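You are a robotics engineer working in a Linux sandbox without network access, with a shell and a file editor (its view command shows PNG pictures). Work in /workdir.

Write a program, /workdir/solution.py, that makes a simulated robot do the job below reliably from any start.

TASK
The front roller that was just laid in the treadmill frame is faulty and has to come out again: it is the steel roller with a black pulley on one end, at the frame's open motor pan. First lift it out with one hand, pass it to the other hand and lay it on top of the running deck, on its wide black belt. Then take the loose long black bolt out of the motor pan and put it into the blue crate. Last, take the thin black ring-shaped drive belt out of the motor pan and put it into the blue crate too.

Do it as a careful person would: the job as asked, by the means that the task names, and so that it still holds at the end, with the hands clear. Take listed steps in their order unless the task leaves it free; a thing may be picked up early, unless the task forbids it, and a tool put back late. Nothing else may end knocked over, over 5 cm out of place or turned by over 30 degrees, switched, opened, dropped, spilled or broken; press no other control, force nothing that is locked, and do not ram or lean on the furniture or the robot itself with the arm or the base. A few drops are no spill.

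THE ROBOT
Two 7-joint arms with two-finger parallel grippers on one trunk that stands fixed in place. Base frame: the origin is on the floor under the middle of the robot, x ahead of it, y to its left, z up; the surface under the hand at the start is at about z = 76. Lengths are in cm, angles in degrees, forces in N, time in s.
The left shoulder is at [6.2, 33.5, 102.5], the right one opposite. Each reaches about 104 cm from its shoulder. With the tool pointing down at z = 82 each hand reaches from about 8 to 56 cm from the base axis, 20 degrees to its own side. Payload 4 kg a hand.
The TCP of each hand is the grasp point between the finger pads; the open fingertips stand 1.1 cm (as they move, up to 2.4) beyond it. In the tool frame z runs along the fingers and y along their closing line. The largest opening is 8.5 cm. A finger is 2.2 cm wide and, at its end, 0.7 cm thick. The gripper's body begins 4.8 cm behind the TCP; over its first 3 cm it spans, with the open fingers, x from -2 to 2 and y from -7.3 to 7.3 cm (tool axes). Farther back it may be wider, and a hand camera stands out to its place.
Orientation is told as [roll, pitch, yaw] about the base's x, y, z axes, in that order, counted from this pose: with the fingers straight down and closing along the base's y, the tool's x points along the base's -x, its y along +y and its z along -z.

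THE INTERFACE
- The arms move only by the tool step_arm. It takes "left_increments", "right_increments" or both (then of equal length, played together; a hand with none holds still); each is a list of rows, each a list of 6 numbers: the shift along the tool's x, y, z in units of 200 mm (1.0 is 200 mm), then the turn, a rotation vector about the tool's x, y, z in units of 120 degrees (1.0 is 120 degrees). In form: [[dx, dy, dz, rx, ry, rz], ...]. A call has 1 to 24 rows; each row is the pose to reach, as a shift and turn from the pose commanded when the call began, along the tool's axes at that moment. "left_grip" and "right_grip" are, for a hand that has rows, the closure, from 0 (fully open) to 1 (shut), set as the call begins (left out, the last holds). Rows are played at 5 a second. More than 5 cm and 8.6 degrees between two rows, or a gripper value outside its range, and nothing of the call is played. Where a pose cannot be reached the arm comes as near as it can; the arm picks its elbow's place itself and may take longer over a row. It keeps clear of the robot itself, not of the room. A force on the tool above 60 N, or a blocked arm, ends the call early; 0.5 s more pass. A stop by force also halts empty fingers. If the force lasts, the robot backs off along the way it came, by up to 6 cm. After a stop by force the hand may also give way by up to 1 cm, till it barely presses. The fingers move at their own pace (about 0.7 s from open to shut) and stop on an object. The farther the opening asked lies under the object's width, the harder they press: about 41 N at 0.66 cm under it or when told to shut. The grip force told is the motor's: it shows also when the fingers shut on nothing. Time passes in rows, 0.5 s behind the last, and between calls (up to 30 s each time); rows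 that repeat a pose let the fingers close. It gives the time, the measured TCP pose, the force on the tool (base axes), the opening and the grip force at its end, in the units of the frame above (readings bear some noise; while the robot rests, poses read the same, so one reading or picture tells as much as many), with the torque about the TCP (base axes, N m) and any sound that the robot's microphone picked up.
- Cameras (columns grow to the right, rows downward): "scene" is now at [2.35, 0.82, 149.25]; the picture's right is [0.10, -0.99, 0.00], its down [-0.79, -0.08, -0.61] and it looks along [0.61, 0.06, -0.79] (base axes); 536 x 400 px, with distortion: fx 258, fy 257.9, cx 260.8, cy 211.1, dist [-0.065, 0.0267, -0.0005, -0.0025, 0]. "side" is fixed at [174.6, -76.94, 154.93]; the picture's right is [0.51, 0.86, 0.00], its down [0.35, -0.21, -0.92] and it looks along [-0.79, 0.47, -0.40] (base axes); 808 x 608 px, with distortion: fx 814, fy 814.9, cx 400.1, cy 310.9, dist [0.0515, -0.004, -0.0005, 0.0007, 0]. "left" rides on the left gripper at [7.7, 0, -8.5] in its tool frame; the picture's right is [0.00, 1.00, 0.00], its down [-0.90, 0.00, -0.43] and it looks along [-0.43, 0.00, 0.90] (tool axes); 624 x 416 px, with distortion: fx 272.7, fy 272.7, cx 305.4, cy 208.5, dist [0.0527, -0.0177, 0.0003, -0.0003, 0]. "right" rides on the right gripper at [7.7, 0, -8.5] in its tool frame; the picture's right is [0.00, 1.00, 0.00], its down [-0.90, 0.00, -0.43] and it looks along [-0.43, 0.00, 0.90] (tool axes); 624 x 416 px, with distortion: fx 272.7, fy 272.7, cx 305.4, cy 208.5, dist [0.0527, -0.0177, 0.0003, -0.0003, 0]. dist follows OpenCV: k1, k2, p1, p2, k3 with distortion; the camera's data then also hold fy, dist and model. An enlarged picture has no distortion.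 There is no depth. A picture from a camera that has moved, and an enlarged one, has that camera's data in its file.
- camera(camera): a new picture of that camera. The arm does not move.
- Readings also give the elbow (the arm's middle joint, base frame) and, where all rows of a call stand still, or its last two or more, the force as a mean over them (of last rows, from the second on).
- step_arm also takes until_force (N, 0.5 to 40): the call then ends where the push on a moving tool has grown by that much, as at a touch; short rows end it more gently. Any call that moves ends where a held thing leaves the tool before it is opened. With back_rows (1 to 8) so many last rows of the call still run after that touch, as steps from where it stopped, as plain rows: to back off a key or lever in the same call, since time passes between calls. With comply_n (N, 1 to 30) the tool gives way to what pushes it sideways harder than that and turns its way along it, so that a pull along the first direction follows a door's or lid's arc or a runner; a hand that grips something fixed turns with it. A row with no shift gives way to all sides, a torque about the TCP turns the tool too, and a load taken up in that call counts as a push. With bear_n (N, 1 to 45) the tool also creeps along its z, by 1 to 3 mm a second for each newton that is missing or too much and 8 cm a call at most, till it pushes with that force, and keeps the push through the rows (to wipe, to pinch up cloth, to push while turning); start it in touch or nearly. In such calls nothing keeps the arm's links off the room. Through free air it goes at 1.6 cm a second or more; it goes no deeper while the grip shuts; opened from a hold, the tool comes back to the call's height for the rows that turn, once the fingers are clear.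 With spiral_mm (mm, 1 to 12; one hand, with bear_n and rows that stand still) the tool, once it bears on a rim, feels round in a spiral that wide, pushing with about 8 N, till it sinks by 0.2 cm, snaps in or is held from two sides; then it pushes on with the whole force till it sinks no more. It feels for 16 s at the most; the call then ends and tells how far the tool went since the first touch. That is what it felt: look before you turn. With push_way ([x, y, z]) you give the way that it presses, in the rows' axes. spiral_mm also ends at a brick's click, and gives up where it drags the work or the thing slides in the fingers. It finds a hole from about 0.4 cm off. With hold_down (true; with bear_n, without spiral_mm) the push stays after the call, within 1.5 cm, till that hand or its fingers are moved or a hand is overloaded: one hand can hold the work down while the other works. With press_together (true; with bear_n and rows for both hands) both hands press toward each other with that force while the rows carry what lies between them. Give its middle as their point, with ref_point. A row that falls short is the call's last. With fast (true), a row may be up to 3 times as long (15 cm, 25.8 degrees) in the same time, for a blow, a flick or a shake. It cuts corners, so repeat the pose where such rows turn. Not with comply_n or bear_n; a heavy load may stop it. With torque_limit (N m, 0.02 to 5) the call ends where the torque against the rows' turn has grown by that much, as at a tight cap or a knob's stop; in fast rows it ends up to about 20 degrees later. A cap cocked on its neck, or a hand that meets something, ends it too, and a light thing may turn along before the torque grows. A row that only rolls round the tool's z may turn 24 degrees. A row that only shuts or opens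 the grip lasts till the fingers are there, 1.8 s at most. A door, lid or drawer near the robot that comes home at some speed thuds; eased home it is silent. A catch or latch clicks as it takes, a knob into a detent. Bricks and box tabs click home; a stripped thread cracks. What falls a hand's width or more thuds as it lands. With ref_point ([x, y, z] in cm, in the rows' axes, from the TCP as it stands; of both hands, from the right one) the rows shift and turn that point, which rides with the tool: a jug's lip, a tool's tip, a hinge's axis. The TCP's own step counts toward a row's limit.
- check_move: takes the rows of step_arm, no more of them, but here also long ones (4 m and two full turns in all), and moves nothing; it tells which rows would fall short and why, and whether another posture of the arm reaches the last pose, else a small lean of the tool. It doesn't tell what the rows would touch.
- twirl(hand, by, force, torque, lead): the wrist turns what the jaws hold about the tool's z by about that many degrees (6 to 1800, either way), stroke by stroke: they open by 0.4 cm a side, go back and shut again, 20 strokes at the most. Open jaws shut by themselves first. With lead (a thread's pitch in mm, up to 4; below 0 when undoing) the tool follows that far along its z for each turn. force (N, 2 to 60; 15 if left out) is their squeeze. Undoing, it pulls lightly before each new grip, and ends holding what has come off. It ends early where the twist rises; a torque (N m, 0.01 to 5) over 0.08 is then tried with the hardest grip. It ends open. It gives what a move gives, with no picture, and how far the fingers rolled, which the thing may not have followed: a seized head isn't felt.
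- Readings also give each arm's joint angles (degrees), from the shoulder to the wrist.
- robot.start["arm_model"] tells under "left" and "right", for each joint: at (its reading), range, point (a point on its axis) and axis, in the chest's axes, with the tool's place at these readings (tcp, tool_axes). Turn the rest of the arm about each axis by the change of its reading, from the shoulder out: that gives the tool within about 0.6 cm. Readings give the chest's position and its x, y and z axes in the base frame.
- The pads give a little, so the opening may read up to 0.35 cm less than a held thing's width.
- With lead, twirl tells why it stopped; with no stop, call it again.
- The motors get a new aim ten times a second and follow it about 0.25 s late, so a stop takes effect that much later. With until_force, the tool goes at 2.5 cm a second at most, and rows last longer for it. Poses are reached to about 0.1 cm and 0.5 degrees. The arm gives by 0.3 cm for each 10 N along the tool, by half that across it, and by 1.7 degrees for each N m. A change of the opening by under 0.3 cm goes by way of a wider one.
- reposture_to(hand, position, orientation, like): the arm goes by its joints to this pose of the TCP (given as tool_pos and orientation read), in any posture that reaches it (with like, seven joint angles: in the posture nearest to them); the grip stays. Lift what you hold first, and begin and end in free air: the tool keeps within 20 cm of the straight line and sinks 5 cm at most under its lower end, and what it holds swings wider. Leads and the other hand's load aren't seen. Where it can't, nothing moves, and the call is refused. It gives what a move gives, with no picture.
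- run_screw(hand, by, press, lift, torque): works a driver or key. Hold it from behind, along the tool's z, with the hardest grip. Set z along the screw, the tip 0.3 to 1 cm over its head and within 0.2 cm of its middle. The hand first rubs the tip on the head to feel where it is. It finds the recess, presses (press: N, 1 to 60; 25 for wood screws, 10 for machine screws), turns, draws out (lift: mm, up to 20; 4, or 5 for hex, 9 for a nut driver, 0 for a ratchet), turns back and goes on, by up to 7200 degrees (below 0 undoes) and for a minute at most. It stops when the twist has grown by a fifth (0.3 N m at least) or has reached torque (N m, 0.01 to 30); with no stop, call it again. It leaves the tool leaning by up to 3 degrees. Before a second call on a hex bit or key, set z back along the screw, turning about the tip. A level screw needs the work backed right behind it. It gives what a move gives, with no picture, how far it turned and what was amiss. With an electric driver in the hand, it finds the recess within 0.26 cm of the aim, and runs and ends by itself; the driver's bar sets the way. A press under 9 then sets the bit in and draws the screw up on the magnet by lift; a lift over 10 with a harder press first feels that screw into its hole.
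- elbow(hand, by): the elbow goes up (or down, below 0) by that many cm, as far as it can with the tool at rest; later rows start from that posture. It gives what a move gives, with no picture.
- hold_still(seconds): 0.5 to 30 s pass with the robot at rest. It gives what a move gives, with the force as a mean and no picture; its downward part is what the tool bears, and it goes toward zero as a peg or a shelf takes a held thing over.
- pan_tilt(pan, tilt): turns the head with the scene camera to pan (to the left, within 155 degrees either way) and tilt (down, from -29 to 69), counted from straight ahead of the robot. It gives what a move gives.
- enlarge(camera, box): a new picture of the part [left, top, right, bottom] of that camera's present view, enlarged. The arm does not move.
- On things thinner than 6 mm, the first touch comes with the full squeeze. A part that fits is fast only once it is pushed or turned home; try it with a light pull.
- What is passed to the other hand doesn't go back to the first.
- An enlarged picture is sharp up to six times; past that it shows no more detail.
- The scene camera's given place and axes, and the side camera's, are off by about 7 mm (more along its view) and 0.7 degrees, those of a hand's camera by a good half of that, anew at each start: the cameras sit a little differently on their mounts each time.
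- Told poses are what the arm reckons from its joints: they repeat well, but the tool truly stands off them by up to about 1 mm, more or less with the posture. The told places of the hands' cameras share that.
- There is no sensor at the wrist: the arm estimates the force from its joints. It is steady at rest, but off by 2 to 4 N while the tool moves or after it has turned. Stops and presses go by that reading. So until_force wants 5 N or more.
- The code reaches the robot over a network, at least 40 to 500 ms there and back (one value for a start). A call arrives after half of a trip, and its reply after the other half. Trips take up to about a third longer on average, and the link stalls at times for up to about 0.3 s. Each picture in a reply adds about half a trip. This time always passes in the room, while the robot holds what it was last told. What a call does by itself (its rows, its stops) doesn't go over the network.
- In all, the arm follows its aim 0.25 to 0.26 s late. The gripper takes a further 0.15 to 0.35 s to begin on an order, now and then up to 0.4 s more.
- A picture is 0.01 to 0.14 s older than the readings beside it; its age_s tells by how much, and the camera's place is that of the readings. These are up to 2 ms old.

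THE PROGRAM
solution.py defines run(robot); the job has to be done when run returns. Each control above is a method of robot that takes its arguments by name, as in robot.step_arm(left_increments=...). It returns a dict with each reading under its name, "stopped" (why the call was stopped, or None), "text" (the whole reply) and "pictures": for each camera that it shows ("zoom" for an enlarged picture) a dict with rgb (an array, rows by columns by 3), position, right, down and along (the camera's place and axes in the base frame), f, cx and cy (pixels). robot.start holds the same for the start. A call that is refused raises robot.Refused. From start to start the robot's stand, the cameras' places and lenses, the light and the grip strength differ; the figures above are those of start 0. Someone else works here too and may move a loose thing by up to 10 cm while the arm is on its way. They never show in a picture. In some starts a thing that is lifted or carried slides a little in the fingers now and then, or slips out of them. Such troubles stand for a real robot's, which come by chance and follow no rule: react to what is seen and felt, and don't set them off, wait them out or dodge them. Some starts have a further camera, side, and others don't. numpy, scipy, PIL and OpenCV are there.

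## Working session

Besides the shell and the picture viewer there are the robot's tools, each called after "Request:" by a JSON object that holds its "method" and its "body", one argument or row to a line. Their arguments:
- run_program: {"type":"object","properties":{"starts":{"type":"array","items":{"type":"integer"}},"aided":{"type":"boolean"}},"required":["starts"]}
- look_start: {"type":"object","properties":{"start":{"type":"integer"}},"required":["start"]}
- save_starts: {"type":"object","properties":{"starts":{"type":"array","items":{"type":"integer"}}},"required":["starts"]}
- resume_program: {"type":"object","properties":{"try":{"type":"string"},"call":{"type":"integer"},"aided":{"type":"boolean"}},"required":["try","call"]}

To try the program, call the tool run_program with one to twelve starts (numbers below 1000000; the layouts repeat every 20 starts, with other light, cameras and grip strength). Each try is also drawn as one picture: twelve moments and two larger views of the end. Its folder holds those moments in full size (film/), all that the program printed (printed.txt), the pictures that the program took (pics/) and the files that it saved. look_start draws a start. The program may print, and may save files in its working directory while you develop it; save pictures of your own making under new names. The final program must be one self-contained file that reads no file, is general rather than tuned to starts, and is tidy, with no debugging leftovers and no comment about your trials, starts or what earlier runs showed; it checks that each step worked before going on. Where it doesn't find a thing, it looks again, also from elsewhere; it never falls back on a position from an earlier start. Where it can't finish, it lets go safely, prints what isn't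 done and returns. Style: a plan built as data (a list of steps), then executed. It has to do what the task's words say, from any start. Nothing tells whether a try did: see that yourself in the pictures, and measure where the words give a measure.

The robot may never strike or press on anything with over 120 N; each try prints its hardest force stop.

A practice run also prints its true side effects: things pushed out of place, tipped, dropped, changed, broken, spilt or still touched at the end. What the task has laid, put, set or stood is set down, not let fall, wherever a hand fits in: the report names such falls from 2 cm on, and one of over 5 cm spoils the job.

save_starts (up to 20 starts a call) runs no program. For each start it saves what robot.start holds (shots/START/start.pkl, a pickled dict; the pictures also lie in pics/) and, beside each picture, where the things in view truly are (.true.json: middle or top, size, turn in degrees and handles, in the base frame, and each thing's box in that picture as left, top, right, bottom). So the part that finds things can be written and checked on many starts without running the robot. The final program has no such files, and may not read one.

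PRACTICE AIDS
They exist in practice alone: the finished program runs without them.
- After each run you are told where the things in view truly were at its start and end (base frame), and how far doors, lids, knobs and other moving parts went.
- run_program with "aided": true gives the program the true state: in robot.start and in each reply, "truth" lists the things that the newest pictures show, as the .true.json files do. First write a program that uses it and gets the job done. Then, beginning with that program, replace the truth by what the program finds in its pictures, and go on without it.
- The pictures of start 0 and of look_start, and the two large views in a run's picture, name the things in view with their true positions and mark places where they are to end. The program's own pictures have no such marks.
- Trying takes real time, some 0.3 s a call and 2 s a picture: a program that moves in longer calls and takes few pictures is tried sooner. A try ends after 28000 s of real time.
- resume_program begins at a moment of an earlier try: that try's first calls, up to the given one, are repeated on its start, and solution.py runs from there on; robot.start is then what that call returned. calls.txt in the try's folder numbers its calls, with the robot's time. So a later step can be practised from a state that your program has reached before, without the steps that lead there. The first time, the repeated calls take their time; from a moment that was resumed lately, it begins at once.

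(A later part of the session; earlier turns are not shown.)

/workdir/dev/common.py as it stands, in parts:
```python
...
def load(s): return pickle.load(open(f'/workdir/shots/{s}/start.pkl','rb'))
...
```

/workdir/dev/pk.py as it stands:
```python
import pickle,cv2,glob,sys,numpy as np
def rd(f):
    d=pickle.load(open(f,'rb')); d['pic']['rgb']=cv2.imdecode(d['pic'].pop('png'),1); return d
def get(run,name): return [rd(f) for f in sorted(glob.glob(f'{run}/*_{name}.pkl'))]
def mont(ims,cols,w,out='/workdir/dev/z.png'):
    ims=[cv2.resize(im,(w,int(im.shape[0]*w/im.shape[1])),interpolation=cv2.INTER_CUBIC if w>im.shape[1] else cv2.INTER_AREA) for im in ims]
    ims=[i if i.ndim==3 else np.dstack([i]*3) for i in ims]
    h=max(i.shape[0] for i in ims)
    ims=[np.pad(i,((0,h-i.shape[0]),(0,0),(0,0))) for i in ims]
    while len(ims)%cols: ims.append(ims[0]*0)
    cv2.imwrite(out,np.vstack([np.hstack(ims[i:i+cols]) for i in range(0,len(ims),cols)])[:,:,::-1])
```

View /workdir/dev/z.png

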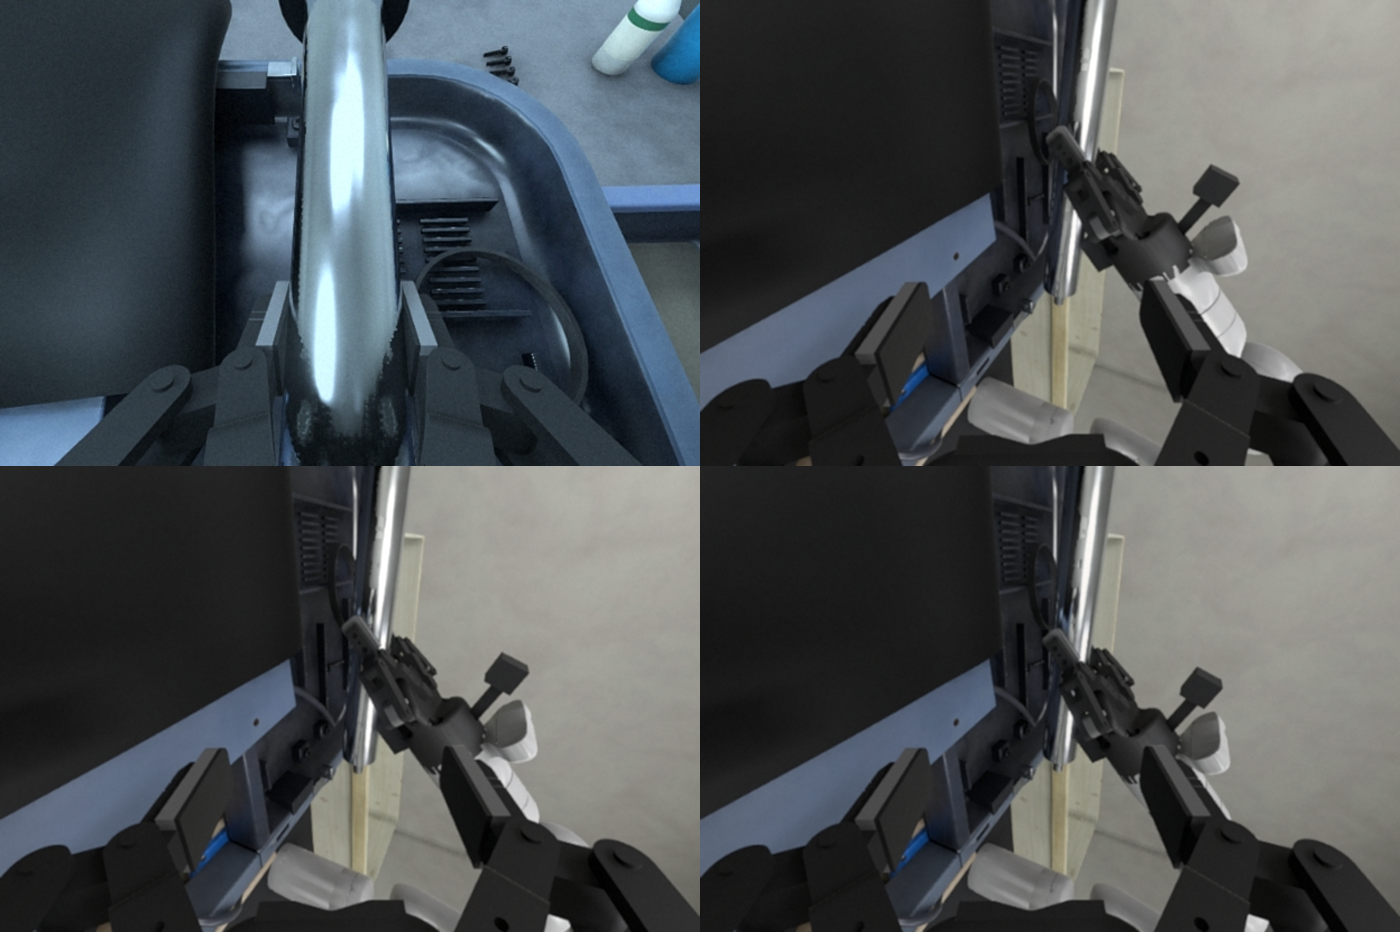

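```bash
cd /workdir/dev
cat > v0.py <<'E'
import numpy as np, cv2
from scipy.spatial.transform import Rotation
def grid(*axes):
    return np.stack(np.meshgrid(*axes, indexing="ij"), -1).astype(float)
CAMERA_AT = np.array([7.7, 0.0, -8.5])
CAMERA_AXES = np.array([[0, 1, 0], [-0.9026, 0, -0.4305], [-0.4305, 0, 0.9026]])
class View:
    def __init__(self, picture, offset=(0,0,0)):
        self.rgb = picture["rgb"]
        self.axes = np.array([picture[k] for k in ("right", "down", "along")], float)
        self.origin = np.array(picture["position"], float) + np.asarray(offset) @ self.axes
        self.focal = np.array([picture["f"], picture.get("fy", picture["f"])])
        self.middle = np.array([picture["cx"], picture["cy"]])
        self.dist = picture.get("dist", np.zeros(5))
        self.light = np.log(cv2.GaussianBlur(self.rgb.astype(np.float32).mean(2), (0, 0), 0.8) + 6)
    def pix(self,q):
        xy = q[..., :2] / np.maximum(q[..., 2:], 0.1)
        k1, k2, p1, p2, k3 = self.dist
        r2 = np.minimum((xy ** 2).sum(-1, keepdims=True), 2.5)
        xy = xy * (1 + r2 * (k1 + r2 * (k2 + r2 * k3)) + 2 * xy @ [[p2], [p1]]) + r2 * [p2, p1]
        return (xy * self.focal + self.middle).astype(np.float32)
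    def project(self, points):
        return self.pix((points - self.origin) @ self.axes.T)
    def ortho(self,c,R,xr,yr,s):
        P=grid(np.arange(xr[1],xr[0],-s),np.arange(yr[1],yr[0],-s),[0])[:,:,0]@R.T+c
        return cv2.remap(self.rgb,self.project(P),None,cv2.INTER_CUBIC)
def polish(score,start,spread,rounds=14,n=400):
    rng=np.random.default_rng(0); mean=np.array(start,float); cov=np.diag(np.square(spread))
    for _ in range(rounds):
        X=rng.multivariate_normal(mean,cov,n); X[0]=mean; s=score(X); top=X[np.argsort(-s)[:n//10]]
        mean=top.mean(0); cov=0.3*cov+0.7*np.cov(top.T)
    return top[0],s.max()
E
cat > t0.py <<'E'
from v0 import *; from pk import *; from common import *
def pairs(x=1.1,y0=4.25,y1=4.95,z0=-2.65,z1=1.1,d=0.08):
    zs=np.linspace(z0+.2,z1-1.0,8); ys=np.linspace(y0+.15,y1-.15,4)
    I=[];O=[]
    for s in(-1,1):
        for a,b in ((grid([x],[s*(y0+d)],zs),grid([x],[s*(y0-d)],zs)),(grid([x],[s*(y1-d)],zs),grid([x],[s*(y1+d)],zs)),(grid([x],s*ys,[z0+d*1.5]),grid([x],s*ys,[z0-d*1.5]))):
            I.append(a.reshape(-1,3));O.append(b.reshape(-1,3))
    return (np.stack([np.vstack(I),np.vstack(O)])-CAMERA_AT)@CAMERA_AXES.T
def cal(v):
    o=[0,0,0]
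    for d,sp in ((.25,.5),(.06,.12)):
        Q=pairs(d=d)
        def sc(X):
            a,b=[cv2.remap(v.light,v.pix(q[None]-X[:,None]),None,1) for q in Q]
            return np.tanh((a-b)/0.6).mean(1)
        o,s=polish(sc,o,[sp]*3)
    return o,s
if __name__=='__main__':
    ims=[];A=[]
    for s in range(20):
        for c in('left','right'):
            v=View(load(s)['pictures'][c]); o,sc=cal(v); A.append([*o,sc])
            if s in (0,2,10):
                im=cv2.resize(v.rgb[230:390,120:250],None,fx=4,fy=4,interpolation=cv2.INTER_CUBIC)
                for p in v.pix((grid([1.1],[-4.25,-4.95],[-2.65,1.1]).reshape(-1,3)-CAMERA_AT)@CAMERA_AXES.T-o): cv2.circle(im,tuple(int(a) for a in (p+.5-[120,230])*4),2,(255,0,0),-1)
                ims.append(im)
    A=np.array(A); print(A.mean(0),A.std(0),A.min(0),A.max(0)); mont(ims,6,260)
    for s in (1,2,3,4,6,10,13,18):
        print(s,[np.r_[cal(View(d['pic']))].round(2).tolist() for n in('survey','pre','crate') for d in get(f'../runs/005_start{s}',n)])
E
python3 t0.py
```

```text
[0.02424267 0.02806579 0.13954919 0.46604019] [0.28657448 0.24703878 0.47522097 0.03797116] [-0.78845887 -0.58297324 -0.58762887  0.36444759] [0.61412691 0.52946691 1.43758955 0.55927271]
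1 [[0.67, -0.15, 0.02, 0.62], [0.68, -0.2, 0.12, 0.61], [0.67, -0.15, 0.07, 0.61]]
2 [[0.21, 0.15, -0.61, 0.57], [0.22, 0.14, -0.55, 0.57], [0.21, 0.15, -0.61, 0.59]]
3 [[-0.27, -0.08, -0.43, 0.57], [-0.25, -0.1, -0.39, 0.52], [-0.27, -0.08, -0.49, 0.56]]
4 [[-0.09, -0.5, 0.1, 0.56], [-0.1, -0.43, 0.04, 0.52], [-0.09, -0.39, -0.1, 0.55]]
6 [[0.48, -0.17, 1.2, 0.63], [0.48, -0.15, 1.16, 0.62], [0.47, -0.16, 1.2, 0.6]]
10 [[0.27, 0.33, -0.48, 0.52], [0.27, 0.32, -0.38, 0.48], [0.27, 0.33, -0.49, 0.53]]
13 [[-0.15, 0.47, 0.01, 0.62], [-0.15, 0.42, 0.07, 0.55], [-0.15, 0.49, -0.02, 0.6]]
18 [[-0.33, 0.03, 0.64, 0.62], [-0.33, -0.03, 0.75, 0.63], [-0.33, 0.02, 0.6, 0.63]]
```

View /workdir/dev/z.png

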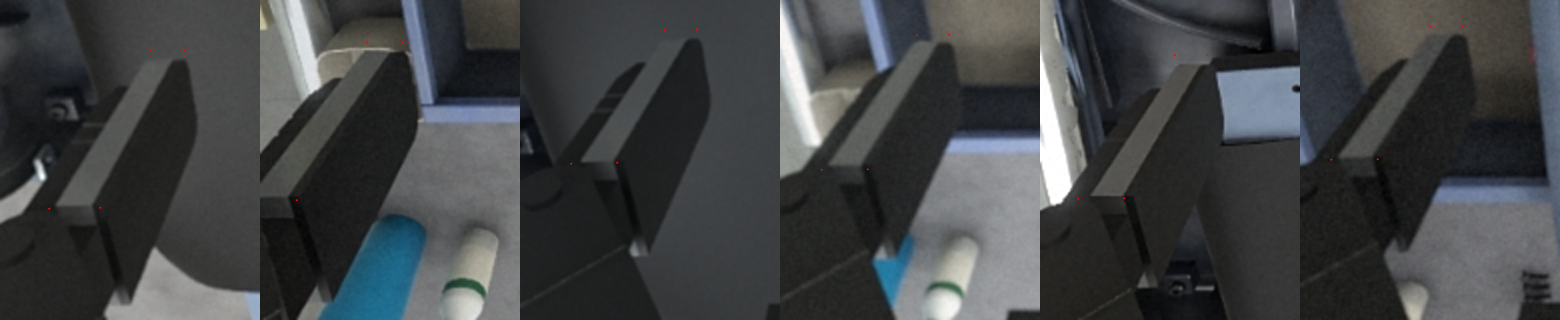

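```bash
cd /workdir/dev; cat > t1.py <<'E'
from t0 import *
import t0
R=[]
for s in (1,2,3,4,6,10,13,18):
    v=View(get(f'../runs/005_start{s}','survey')[0]['pic']); o,_=cal(v)
    def sc(X):
        Q=np.array([pairs(y1=x[3],d=0.04)-x[:3] for x in X])
        a,b=[cv2.remap(v.light,v.pix(Q[:,k]),None,1) for k in(0,1)]
        return (np.exp(a)-np.exp(b)).mean(1)
    r,_=polish(sc,[*o,4.9],[.05,.1,.1,.05],n=200); print(s,r.round(3))
P0=pairs; t0.pairs=lambda d:P0(y1=4.88,d=d)
def lines(im,xr,yr,s):
    im=im.copy()
    for x in range(int(xr[0])+1,int(xr[1])+1):
        r=int(round((xr[1]-x)/s)); cv2.line(im,(0,r),(14 if x%5==0 else 6,r),(255,255,0),1)
        if x%5==0: cv2.putText(im,str(x),(15,r+4),0,.4,(255,255,0))
    for y in range(int(yr[0])+1,int(yr[1])+1):
        r=int(round((yr[1]-y)/s)); cv2.line(im,(r,0),(r,14 if y%5==0 else 6),(255,255,0),1)
        if y%5==0: cv2.putText(im,str(y),(r-10,26),0,.4,(255,255,0))
    return im
r='../runs/005_start3'; o,_=cal(View(get(r,'survey')[0]['pic']))
Rr=Rotation.from_euler('xyz',[0,-4.4,-2],degrees=True).as_matrix(); ims=[]
for d in get(r,'roller'):
    a=((-25,25),(-6,6),0.05); ims.append(lines(View(d['pic'],o).ortho(np.array([58.4,-22.7,90.93]),Rr,*a),*a))
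a=((32,82),(-42,-5),0.05); ims.append(lines(View(get(r,'pan0')[1]['pic'],o).ortho(np.array([0,0,90.3]),np.eye(3),*a),*a))
a=((25,75),(-65,-30),0.05); ims.append(lines(View(get(r,'crate')[0]['pic'],o).ortho(np.array([0,0,85.8]),np.eye(3),*a),*a))
cv2.imwrite('z.png',np.hstack(ims)[:,:,::-1])
E
python3 t1.py
```

```text
1 [ 0.658 -0.024  0.277  4.749]
2 [ 0.212  0.239 -0.362  4.753]
3 [-0.25   0.052 -0.154  4.738]
4 [-0.085 -0.247  0.221  4.742]
6 [0.465 0.053 1.301 4.734]
10 [ 0.285  0.428 -0.265  4.752]
13 [-0.143  0.602  0.224  4.738]
18 [-0.313  0.129  0.87   4.754]
```

View /workdir/dev/z.png

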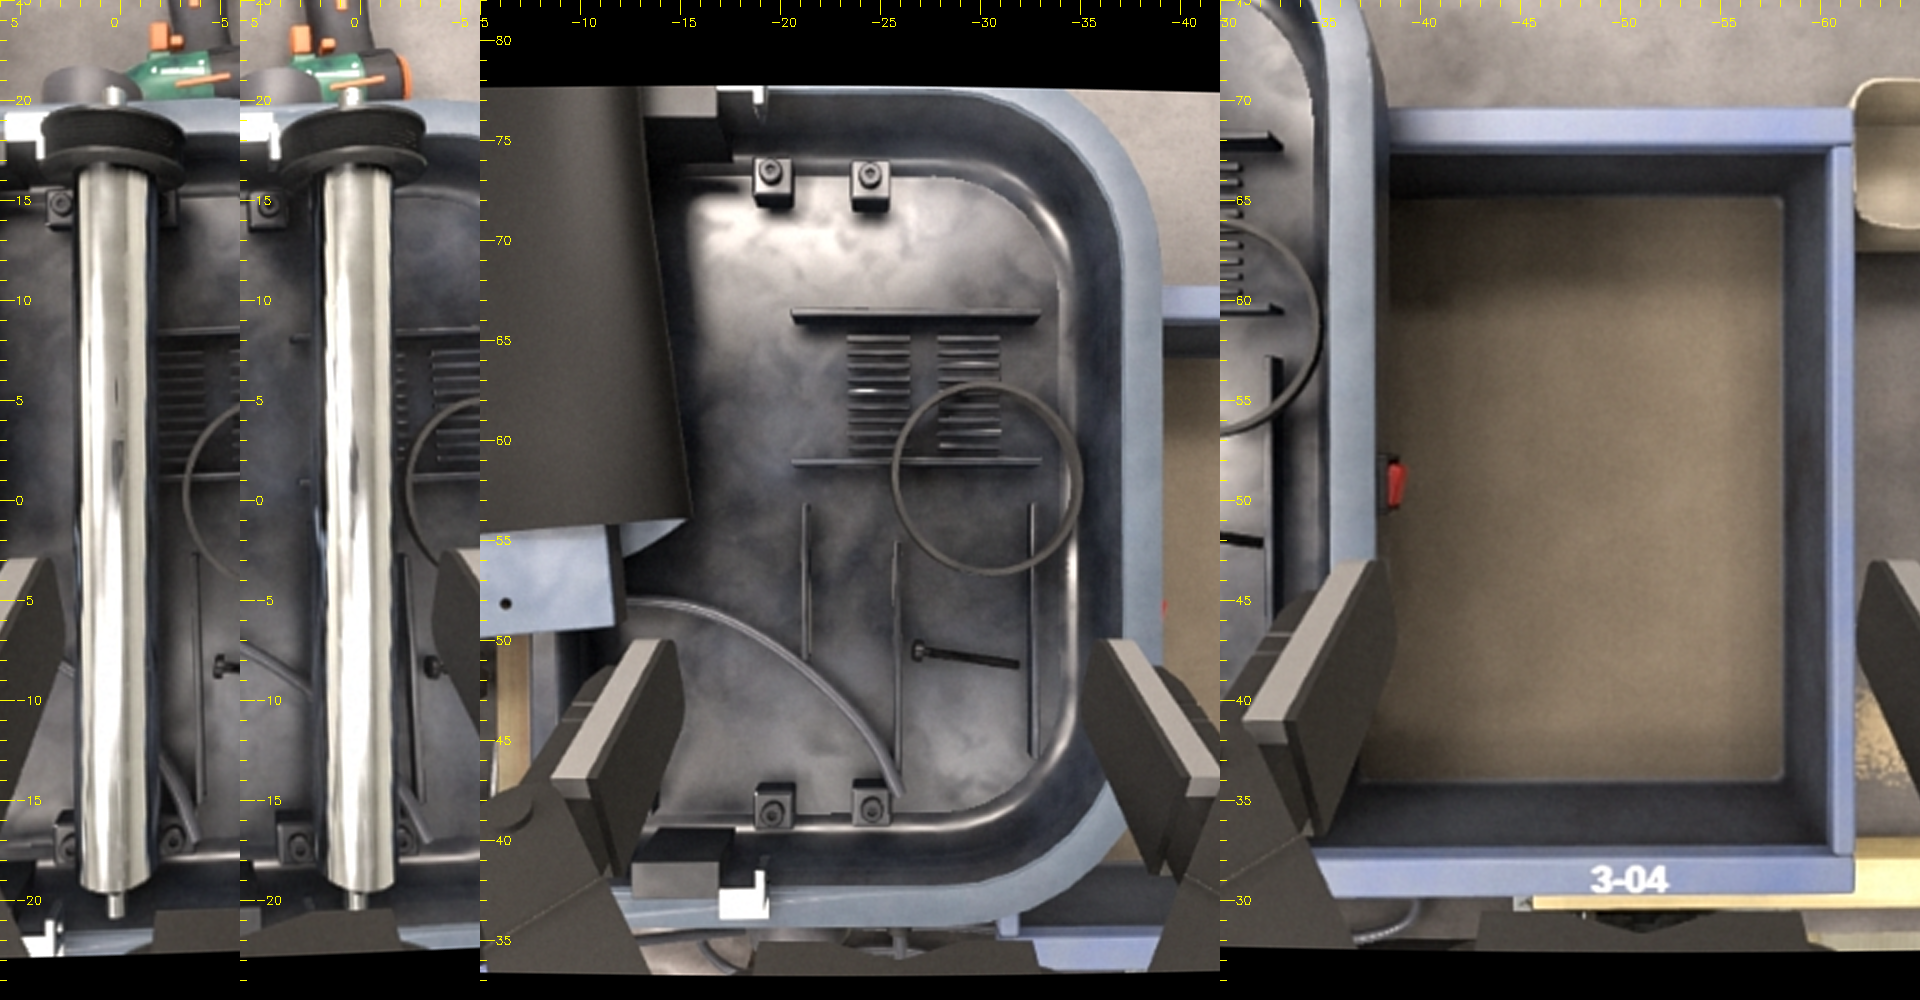

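```bash
cd /workdir/dev; cat > part1.py <<'E'
"""Take the front roller, the loose bolt and the drive belt out of a treadmill's motor pan.

The right hand lifts the roller out and passes it to the left hand, which lays it on the running
belt. The right hand then sets the bolt and the drive belt down in the blue crate. Things are found
by fitting their outlines to pictures from the hand cameras. Units are cm, degrees and N.
"""

from typing import Callable, NamedTuple

import cv2
import numpy as np
from scipy import ndimage
from scipy.spatial.transform import Rotation

# ---------------------------------------------------------------------------------- geometry

X, Y, UP = np.eye(3)
FINGERS_DOWN = np.diag([-1.0, 1.0, -1.0])


class Pose(NamedTuple):
    """A place, and three axes as the columns of a matrix."""

    at: np.ndarray
    axes: np.ndarray

    def point(self, local):
        return self.at + np.asarray(local, float) @ self.axes.T

    def local(self, points):
        return (points - self.at) @ self.axes

    def shifted(self, shift):
        return Pose(self.at + shift, self.axes)

    def then(self, other):
        return Pose(self.point(other.at), self.axes @ other.axes)

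    def inverse(self):
        return Pose(-self.at @ self.axes, self.axes.T)

    @property
    def heading(self):
        return np.degrees(np.arctan2(self.axes[1, 0], self.axes[0, 0]))


def turn(axis, degrees=1.0):
    return Rotation.from_rotvec(np.asarray(axis, float) * degrees, degrees=True).as_matrix()


def grid(xs, ys, zs=(0,)):
    """All points with these coordinates, in an array of len(xs) by len(ys) * len(zs) by 3."""
    return np.stack(np.meshgrid(xs, ys, zs, indexing="ij"), -1).reshape(len(xs), -1, 3).astype(float)


def across(path, tangents, offsets):
    """For each point of a level path, points at these distances to its left."""
    left = np.cross(UP, tangents)
    left /= np.linalg.norm(left, axis=-1, keepdims=True)
    return path[:, None] + left[..., None, :] * np.array(offsets)[:, None]


def across_line(start, end, count, offsets):
    start, end = np.r_[start, 0.0], np.r_[end, 0.0]
    return across(np.linspace(start, end, count), end - start, offsets)


def across_arc(centre, radii, degrees, offsets):
    cos, sin = np.cos(np.radians(degrees)), np.sin(np.radians(degrees))
    path = np.r_[centre, 0.0] + np.outer(radii[0] * cos, X) + np.outer(radii[1] * sin, Y)
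    return across(path, np.outer(-sin, X) + np.outer(cos, Y), offsets)


# ---------------------------------------------------------------------------------- pictures

CAMERA = Pose(np.array([7.7, 0.0, -8.5]),
              np.array([[0, 1, 0], [-0.9026, 0, -0.4305], [-0.4305, 0, 0.9026]]).T)
OPEN = 8.5


class View:
    """A hand camera's picture as log brightness and blueness, with the fingers blanked out."""

    def __init__(self, picture, mount_error=(0, 0, 0), gap=None):
        axes = np.array([picture[name] for name in ("right", "down", "along")], float).T
        self.camera = Pose(np.array(picture["position"], float) + axes @ mount_error, axes)
        self.focal = np.array([picture["f"], picture.get("fy", picture["f"])])
        self.middle = np.array([picture["cx"], picture["cy"]])
        self.distortion = picture.get("dist", np.zeros(5))
        rgb = cv2.GaussianBlur(picture["rgb"].astype(np.float32), (0, 0), 0.4 + picture["f"] / 800) + 6
        self.light = np.log(rgb.mean(2))
        self.blue = 2 * np.log(rgb[..., 2]) - np.log(rgb[..., 0])
        if gap is not None:
            self.blank_fingers(gap, mount_error)

    def blank_fingers(self, gap, mount_error):
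        hidden = np.zeros(self.light.shape, np.uint8)
        tip = 1.3 if gap > OPEN - 0.5 else 2.5
        finger = grid([-1.3, 1.4], [gap / 2 - 0.1, gap / 2 + 1.6], [-4, tip])
        links = grid([-2, 2], [gap / 2 + 0.3, 8], [-7, -3.3])
        palm = grid([-2, 2.4], [0, 5], [-7, -4.7])
        for box in (finger, links, palm):
            for side in (-1, 1):
                corners = self.pixels(CAMERA.local(box.reshape(-1, 3) * [1, side, 1]) - mount_error)
                cv2.fillConvexPoly(hidden, cv2.convexHull(corners.astype(np.int32)), 1)
        self.light[hidden > 0] = self.blue[hidden > 0] = np.nan

    def pixels(self, rays):
        """Where points given in the camera's axes show in the picture."""
        k1, k2, p1, p2, k3 = self.distortion
        xy = rays[..., :2] / np.maximum(rays[..., 2:], 0.5)
        r2 = np.minimum((xy ** 2).sum(-1, keepdims=True), 2.5)
        xy = xy * (1 + r2 * (k1 + r2 * (k2 + r2 * k3)) + 2 * xy @ [[p2], [p1]]) + r2 * [p2, p1]
        return (xy * self.focal + self.middle).astype(np.float32)

    def sample(self, points, channel="light"):
        """The picture's values at points of the room; NaN where they are out of sight."""
        pixels = self.pixels(self.camera.local(points)).reshape(len(points), -1, 2)
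        values = cv2.remap(getattr(self, channel), pixels, None, cv2.INTER_LINEAR, borderValue=np.nan)
        return values.reshape(points.shape[:-1])


def maximise(score, spread, rounds=16, count=400):
    """Cross-entropy search around zero; gives the best parameters and their score."""
    random = np.random.default_rng(0)
    mean, cover = np.zeros(len(spread)), np.diag(np.square(spread))
    best = mean
    for _ in range(rounds):
        tries = np.vstack([best, random.multivariate_normal(mean, cover, count)])
        scores = score(tries)
        elite = tries[np.argsort(-scores)[:count // 12]]
        best, mean, cover = elite[0], elite.mean(0), 0.3 * cover + 0.7 * np.cov(elite.T)
    return best, scores.max()


def camera_mount_error(picture):
    """How far a hand camera is off its told place, from the pale edges of its open fingers."""
    view = View(picture)
    inner, outer, heel = 4.37, 4.88, -2.65
    lengthwise, crosswise = np.linspace(heel + 0.2, 0.2, 8), np.linspace(inner + 0.1, outer - 0.1, 4)
    error = np.zeros(3)
    for margin, spread in ((0.22, 0.6), (0.05, 0.12)):
        faces = []
        for inset in (margin, -margin):
            edges = np.hstack([grid([1.1], [inner + inset, outer - inset], lengthwise),
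                               grid([1.1], crosswise, [heel + 1.5 * inset])])
            faces.append(CAMERA.local(np.hstack([edges, edges * [1, -1, 1]])) - error)

        def score(tries):
            pale, dark = (view.sample(view.camera.point(face - tries[:, None])) for face in faces)
            return brighter(pale.T, dark.T, 1.0)

        error = error + maximise(score, [spread] * 3, count=1000)[0]
    return error


# ---------------------------------------------------------------------------------- shapes

class Shape(NamedTuple):
    """Probe points in a thing's own axes, and how to score what a picture shows at them."""

    probes: tuple
    judge: Callable
    cell: float
    channel: str = "light"


def brighter(light, dark, scale=0.3):
    """From -1 to 1: how consistently, along the first axis, one lot of samples beats the other."""
    return np.nan_to_num(np.tanh((light - dark) / scale), copy=False).mean(0)


def differing(one, other, scale=0.3):
    return brighter(np.abs(one - other), 0, scale)


def judge_rim(cuts):
    outside, outer_edge, inner_edge, inside = cuts.swapaxes(0, 1)
    even_top = 1 - 0.5 * differing(outer_edge, inner_edge, 0.6)
    return even_top * (0.65 * brighter(inner_edge, inside, 0.5) + 0.35 * brighter(outer_edge, outside, 0.5))


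def judge_tube(cuts):
    beside_a, flank_a, shine_a, shine_b, flank_b, beside_b = cuts.swapaxes(0, 1)
    shine = brighter(np.minimum(shine_a - flank_a, shine_b - flank_b), 0, 0.8)
    outline = brighter(beside_a, flank_a) + brighter(beside_b, flank_b)
    return 0.8 * shine + 0.1 * outline


def judge_roller(cuts, ends, pulley, stub):
    return (0.55 * judge_tube(cuts) + 0.2 * brighter(ends[:, 0], ends[:, 1], 0.8)
            + 0.15 * brighter(ends[0, 0], pulley.max(1), 1.0) + 0.1 * brighter(stub[:, 0], stub[:, 1], 0.8))


def judge_bolt(shank, ends):
    sides = np.minimum(shank[:, 0], shank[:, 3]) + (shank[:, 0] + shank[:, 3]) / 2
    core = np.maximum(shank[:, 1], shank[:, 2])
    darkness = np.maximum(ends[:, 0], core.mean(0))
    return 0.55 * brighter(sides / 2, core, 0.5) + 0.45 * brighter(ends[:, 1], darkness, 0.5)


def judge_ring_roughly(cuts, next_cuts):
    radial = np.abs(np.diff(cuts, axis=1)).mean(1)
    tangential = np.abs(cuts - next_cuts).mean(1)
    return np.nan_to_num((radial - tangential) / (radial + tangential + 0.06)).mean(0)


def judge_ring(cuts):
    outside, outer_edge, inner_edge, inside = cuts.swapaxes(0, 1)
    edges = differing(outside, outer_edge) + differing(inside, inner_edge)
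    uneven = differing(outer_edge, inner_edge) + differing(outer_edge, np.roll(inner_edge, 1, 0))
    return (edges - uneven) / 2


# The frame's origin is on top of its rim, in the middle of the pan; y runs toward the deck.
FRAME_HALF_WIDTH, FRAME_FRONT, FRAME_CORNER, FRAME_RIM = 22.2, -14.0, 11.0, 2.1
PAN_DEPTH = 3.5
# The crate's origin is in the middle of its opening; x runs along its length.
CRATE_HALF, CRATE_RIMS, CRATE_DEPTH = np.array([20.0, 15.0]), np.array([2.3, 1.2]), 9.3
# The roller's x runs toward its pulley, the bolt's toward its head; the ring's origin is on its top.
TUBE_RADIUS, PULLEY_RADIUS = 2.15, 3.6
RING_RADII, RING_HEIGHT = (5.27, 5.02), 0.9


def rim_cuts(width, margin):
    return [-margin, margin, width - margin, width + margin]


def frame_shape(margin):
    cuts = rim_cuts(FRAME_RIM, margin)
    bend = FRAME_HALF_WIDTH - FRAME_CORNER, FRAME_FRONT + FRAME_CORNER
    half = np.vstack([across_line((1, FRAME_FRONT), (bend[0], FRAME_FRONT), 5, cuts),
                      across_arc(bend, [FRAME_CORNER] * 2, np.linspace(-80, -10, 8), cuts),
                      across_line((FRAME_HALF_WIDTH, bend[1]), (FRAME_HALF_WIDTH, 5), 4, cuts)])
    return Shape((np.vstack([half, half * [-1, 1, 1]]),), judge_rim, margin, "blue")


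def crate_shape(margin):
    x, y = CRATE_HALF
    half = np.vstack([across_line((x, 2 - y), (x, y - 2), 9, rim_cuts(CRATE_RIMS[0], margin)),
                      across_line((x - 3, y), (3 - x, y), 11, rim_cuts(CRATE_RIMS[1], margin))])
    return Shape((np.vstack([half, -half]),), judge_rim, margin, "blue")


def tube_cuts(places, margin):
    """The steel mirrors the bright room along its top and the dark bench along its flanks."""
    half = np.array([[0, TUBE_RADIUS + margin, 0], [0, 1.7 + margin, 0.4], [0, 1.5 - margin, 1.1]])
    return np.outer(places, X)[:, None] + np.vstack([half, half[::-1] * [1, -1, 1]])


def roller_shape(margin):
    ends = np.vstack([grid([end - step, end + step], [-0.9, 0.9], [1.9]).swapaxes(0, 1)
                      for end, step in ((15.7, 2 * margin), (-18.3, -2 * margin))])
    pulley = grid([16.2, 17.2], [-1.5, 0, 1.5], [3.4])
    stub = np.array([[[-19.9, 0, 0.5], [-19.9, side, 0.5]] for side in (-1.2, 1.2)])
    return Shape((tube_cuts(np.linspace(-17, 14, 12), margin), ends, pulley, stub), judge_roller, margin)


def bolt_shape(margin):
    shank = grid(np.linspace(-2.6, 1.8, 9), [-0.33 - margin, margin - 0.28, 0.28 - margin, 0.33 + margin])
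    head = [[(2.7, 0.6 - margin), (2.7, 0.68 + margin)], [(2.4 + margin, 0.48), (2.3 - 2 * margin, 0.55)],
            [(3 - margin, 0.25), (3.1 + margin, 0.25)], [(margin - 2.9, 0.08), (-3.05 - margin, 0.08)]]
    ends = np.pad(head, [(0, 0), (0, 0), (0, 1)])
    return Shape((shank, np.vstack([ends, ends * [1, -1, 1]])), judge_bolt, margin)


def ring_shape(margin):
    cuts = np.array(rim_cuts(0.36, margin)) - 0.18
    return Shape((across_arc((0, 0), RING_RADII, np.arange(0, 360, 6), cuts),), judge_ring, margin)


ROUGH_RING = Shape(tuple(across_arc((0, 0), [np.mean(RING_RADII)] * 2, np.arange(0, 360, 10) + ahead,
                                    np.linspace(-0.6, 0.6, 5)) for ahead in (0, 3.5)), judge_ring_roughly, 0.25)


def scan(shape, views, centre, reach, heights, headings, keep=1, allowed=None):
    """Try a shape lying level all over an area; gives its best places that are well apart."""
    fine = shape.cell / 2
    border = int(max(np.linalg.norm(probes, axis=-1).max() for probes in shape.probes) / fine) + 2
    rows, columns = (2 * int(half / fine) for half in reach)
    plane = grid(*((np.arange(size + 2 * border) - size / 2 - border) * fine for size in (rows, columns)))
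    plane[..., :2] += centre[:2]
    places = plane[border:border + rows:2, border:border + columns:2]
    best = np.full(places.shape[:2], -np.inf)
    choice = np.zeros(best.shape + (2,))
    for height in heights:
        maps = [view.sample(plane + height * UP, shape.channel) for view in views]
        windows = [np.lib.stride_tricks.sliding_window_view(m, (rows, columns))[:, :, ::2, ::2] for m in maps]
        for heading in headings:
            cells = [np.rint(probes @ turn(UP, heading).T / fine).astype(int) + border for probes in shape.probes]
            score = sum(ndimage.maximum_filter(shape.judge(*(window[c[..., 0], c[..., 1]] for c in cells)), 2)
                        for window in windows)
            choice[score > best] = height, heading
            best = np.maximum(best, score)
    if allowed is not None:
        best[~allowed(places)] = -np.inf
    found = []
    while len(found) < keep and np.isfinite(best.max()):
        peak = np.unravel_index(best.argmax(), best.shape)
        found.append(Pose(places[peak] + choice[peak][0] * UP, turn(UP, choice[peak][1])))
        best[np.linalg.norm(places - places[peak], axis=-1) < 2.5] = -np.inf
    return found


def refine(shape, views, pose, shifts, turns):
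    """Shift and turn a pose about its own axes till the shape fits best; gives it and its score."""

    def score(tries):
        axes = pose.axes @ turn(tries[:, 3:])
        at = pose.point(tries[:, :3])
        points = [np.einsum("nij,abj->abni", axes, probes, optimize=True) + at for probes in shape.probes]
        return np.mean([shape.judge(*(view.sample(p, shape.channel) for p in points)) for view in views], 0)

    change, fit = maximise(score, np.r_[shifts, turns])
    return pose.then(Pose(change[:3], turn(change[3:]))), fit


def best_of(fits):
    return max(fits, key=lambda fit: fit[1])
E
cat > tv.py <<'E'
from part1 import *
from pk import *
import time,functools
RUNS=[f'../runs/005_start{s}' for s in (1,2,3,4,6,10,13,18)]
@functools.cache
def mounts(r): return {c:camera_mount_error(get(r,n)[0]['pic']) for c,n in(('left','deck'),('right','survey'))}
def views(r,*names):
    ds=[d for n in names for d in get(r,n)]
    vs=[View(d['pic'],mounts(r)[d['cam']],d['last'][d['cam']+'_finger_gap']) for d in ds]
    for v,d in zip(vs,ds): v.rgb=d['pic']['rgb']
    return vs,ds[-1]['truth']
def draw(v,*items,k=1,gain=1):
    im=cv2.resize(np.clip(v.rgb*float(gain),0,255).astype(np.uint8),None,fx=k,fy=k,interpolation=cv2.INTER_CUBIC)
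    for sh,pose in items:
        for P in sh.probes:
            for p in v.pixels(v.camera.local(pose.point(P.reshape(-1,3)))): cv2.circle(im,tuple(int(a) for a in (p+.5)*k),1,(255,0,0),-1)
    return im
def eul(p): return Rotation.from_matrix(p.axes).as_euler('xyz',degrees=True).round(1)
np.set_printoptions(suppress=True,precision=2,linewidth=200)
E
cat > t2.py <<'E'
from tv import *
ims=[]
for r in RUNS:
    t=time.time(); vs,T=views(r,'survey'); S=np.array(T['running deck']['centre'])-[68.3,35,91.2]
    p=scan(frame_shape(.8),vs,vs[0].camera.at,(22,30),range(84,100,3),range(-24,25,6))[0]
    p,s0=refine(frame_shape(.6),vs,p,[1,1,2],[0,0,3]); a=p.at-S
    vs,T=views(r,'survey','roller'); fr,s=refine(frame_shape(.25),vs,p,[.5,.5,1],[0,0,1])
    print(r[-7:],mounts(r)['right'],'frame',a,round(s0,2),fr.at-S,eul(fr),round(s,2),round(time.time()-t,1)); t=time.time()
    c=scan(crate_shape(.6),vs[:1],vs[0].camera.at,(25,40),fr.at[2]+np.array([-7,-4.5,-2]),range(-90,90,5),keep=3)
    fs=[refine(crate_shape(.25),vs,refine(crate_shape(.5),vs,p,[1,1,1.5],[0,0,3])[0],[.3,.3,.5],[0,0,1]) for p in c]; cr,s=best_of(fs)
    print('   crate',cr.at-S,eul(cr),np.array([f[1] for f in fs]),round(time.time()-t,1)); t=time.time()
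    c=scan(roller_shape(.6),vs[1:],fr.at,(10,16),fr.at[2]+np.array([0,3]),range(0,360,4),keep=3)
    fs=[refine(roller_shape(.2),vs,refine(roller_shape(.5),vs,p.then(Pose(np.array([-2.6*k,0,0]),turn(UP,180*k))),[1,.5,1.5],[0,4,2])[0],[.4,.3,.5],[0,2,1]) for p in c for k in(0,1)]; ro,s=best_of(fs)
    print('   roller',ro.at-T['front roller']['centre'],eul(ro),np.array([f[1] for f in fs]),round(time.time()-t,1))
    if len(ims)<2: ims.append(draw(vs[len(ims)],(frame_shape(.25),fr),(crate_shape(.25),cr),(roller_shape(.2),ro),k=2)[:,300:1100])
mont(ims,2,800)
E
python3 t2.py
```

```text
_start1 [ 0.68 -0.13  0.08] frame [ 57.72 -24.95  90.14] 0.69 [ 57.5  -25.38  89.86] [0.  0.  0.6] 0.48 1.2
   crate [ 49.83 -46.6   85.66] [0.  0.  0.2] [0.25 0.27 0.24] 2.7
   roller [-0.17  0.11 -0.01] [ 0.1 -4.2 -1.9] [0.61 0.52 0.52 0.61 0.36 0.36] 3.0
_start2 [ 0.22  0.15 -0.58] frame [ 58.2  -25.91  88.96] 0.52 [ 57.54 -25.46  90.13] [ 0.   0.  -0.7] 0.4 1.7
   crate [ 53.61 -41.19  87.28] [  0.    0.  -89.5] [0.24 0.22 0.22] 4.0
   roller [ 0.07 -0.09  0.06] [ 0.1 -4.  -2.2] [0.5  0.42 0.33 0.36 0.5  0.42] 3.3
_start3 [-0.26 -0.05 -0.38] frame [ 58.08 -25.14  89.42] 0.71 [ 57.55 -25.16  89.99] [0.  0.  0.2] 0.47 1.6
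   crate [ 53.55 -56.93  90.1 ] [  0.    0.  -90.3] [0.24 0.23 0.24] 3.6
   roller [ 0.14  0.24 -0.13] [ 0.1 -4.1 -1.9] [0.59 0.5  0.5  0.59 0.36 0.3 ] 3.3
_start4 [-0.09 -0.37  0.03] frame [ 57.53 -25.08  90.09] 0.77 [ 57.3  -25.37  89.81] [ 0.  0. -0.] 0.5 1.5
   crate [ 49.53 -46.65  85.49] [0. 0. 0.] [0.26 0.24 0.25] 3.2
   roller [ 0.02  0.03 -0.21] [ 0.1 -3.8 -2.3] [0.62 0.55 0.38 0.38 0.62 0.55] 3.1
_start6 [ 0.48 -0.05  1.12] frame [ 57.66 -25.01  90.06] 0.85 [ 57.41 -25.29  89.98] [ 0.   0.  -0.3] 0.53 1.3
   crate [ 49.67 -46.88  85.39] [ 0.  0. -0.] [0.24 0.26 0.23] 3.0
   roller [ 0.09  0.11 -0.15] [ 0.1 -4.5 -2.4] [0.71 0.59 0.59 0.71 0.37 0.32] 2.7
start10 [ 0.29  0.35 -0.51] frame [ 58.   -25.07  90.06] 0.76 [ 57.68 -25.34  90.03] [ 0.   0.  -0.5] 0.47 1.4
   crate [ 48.9  -53.08  89.43] [ 0.  0. -1.] [0.17 0.23 0.17] 3.1
   roller [ 0.13 -0.01  0.07] [-0.1 -4.9 -2.2] [0.46 0.37 0.25 0.28 0.37 0.46] 2.6
start13 [-0.15  0.5   0.05] frame [ 58.02 -25.58  90.17] 0.72 [ 57.78 -25.84  89.99] [0.  0.  0.2] 0.45 1.4
   crate [ 53.82 -41.74  87.  ] [  0.    0.  -89.3] [0.24 0.23 0.23] 2.9
   roller [ 0.03 -0.35 -0.05] [ 0.1 -4.1 -1.9] [0.6  0.52 0.52 0.6  0.36 0.37] 2.8
start18 [-0.32  0.03  0.69] frame [ 57.61 -25.31  89.86] 0.8 [ 57.41 -25.52  89.97] [ 0.  0. -0.] 0.49 2.0
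   crate [ 49.74 -47.16  85.54] [0.  0.  0.3] [0.27 0.16 0.23] 3.2
   roller [-0.24 -0.14 -0.1 ] [ 0.1 -4.5 -2. ] [0.46 0.4  0.4  0.46 0.29 0.26] 2.7
```

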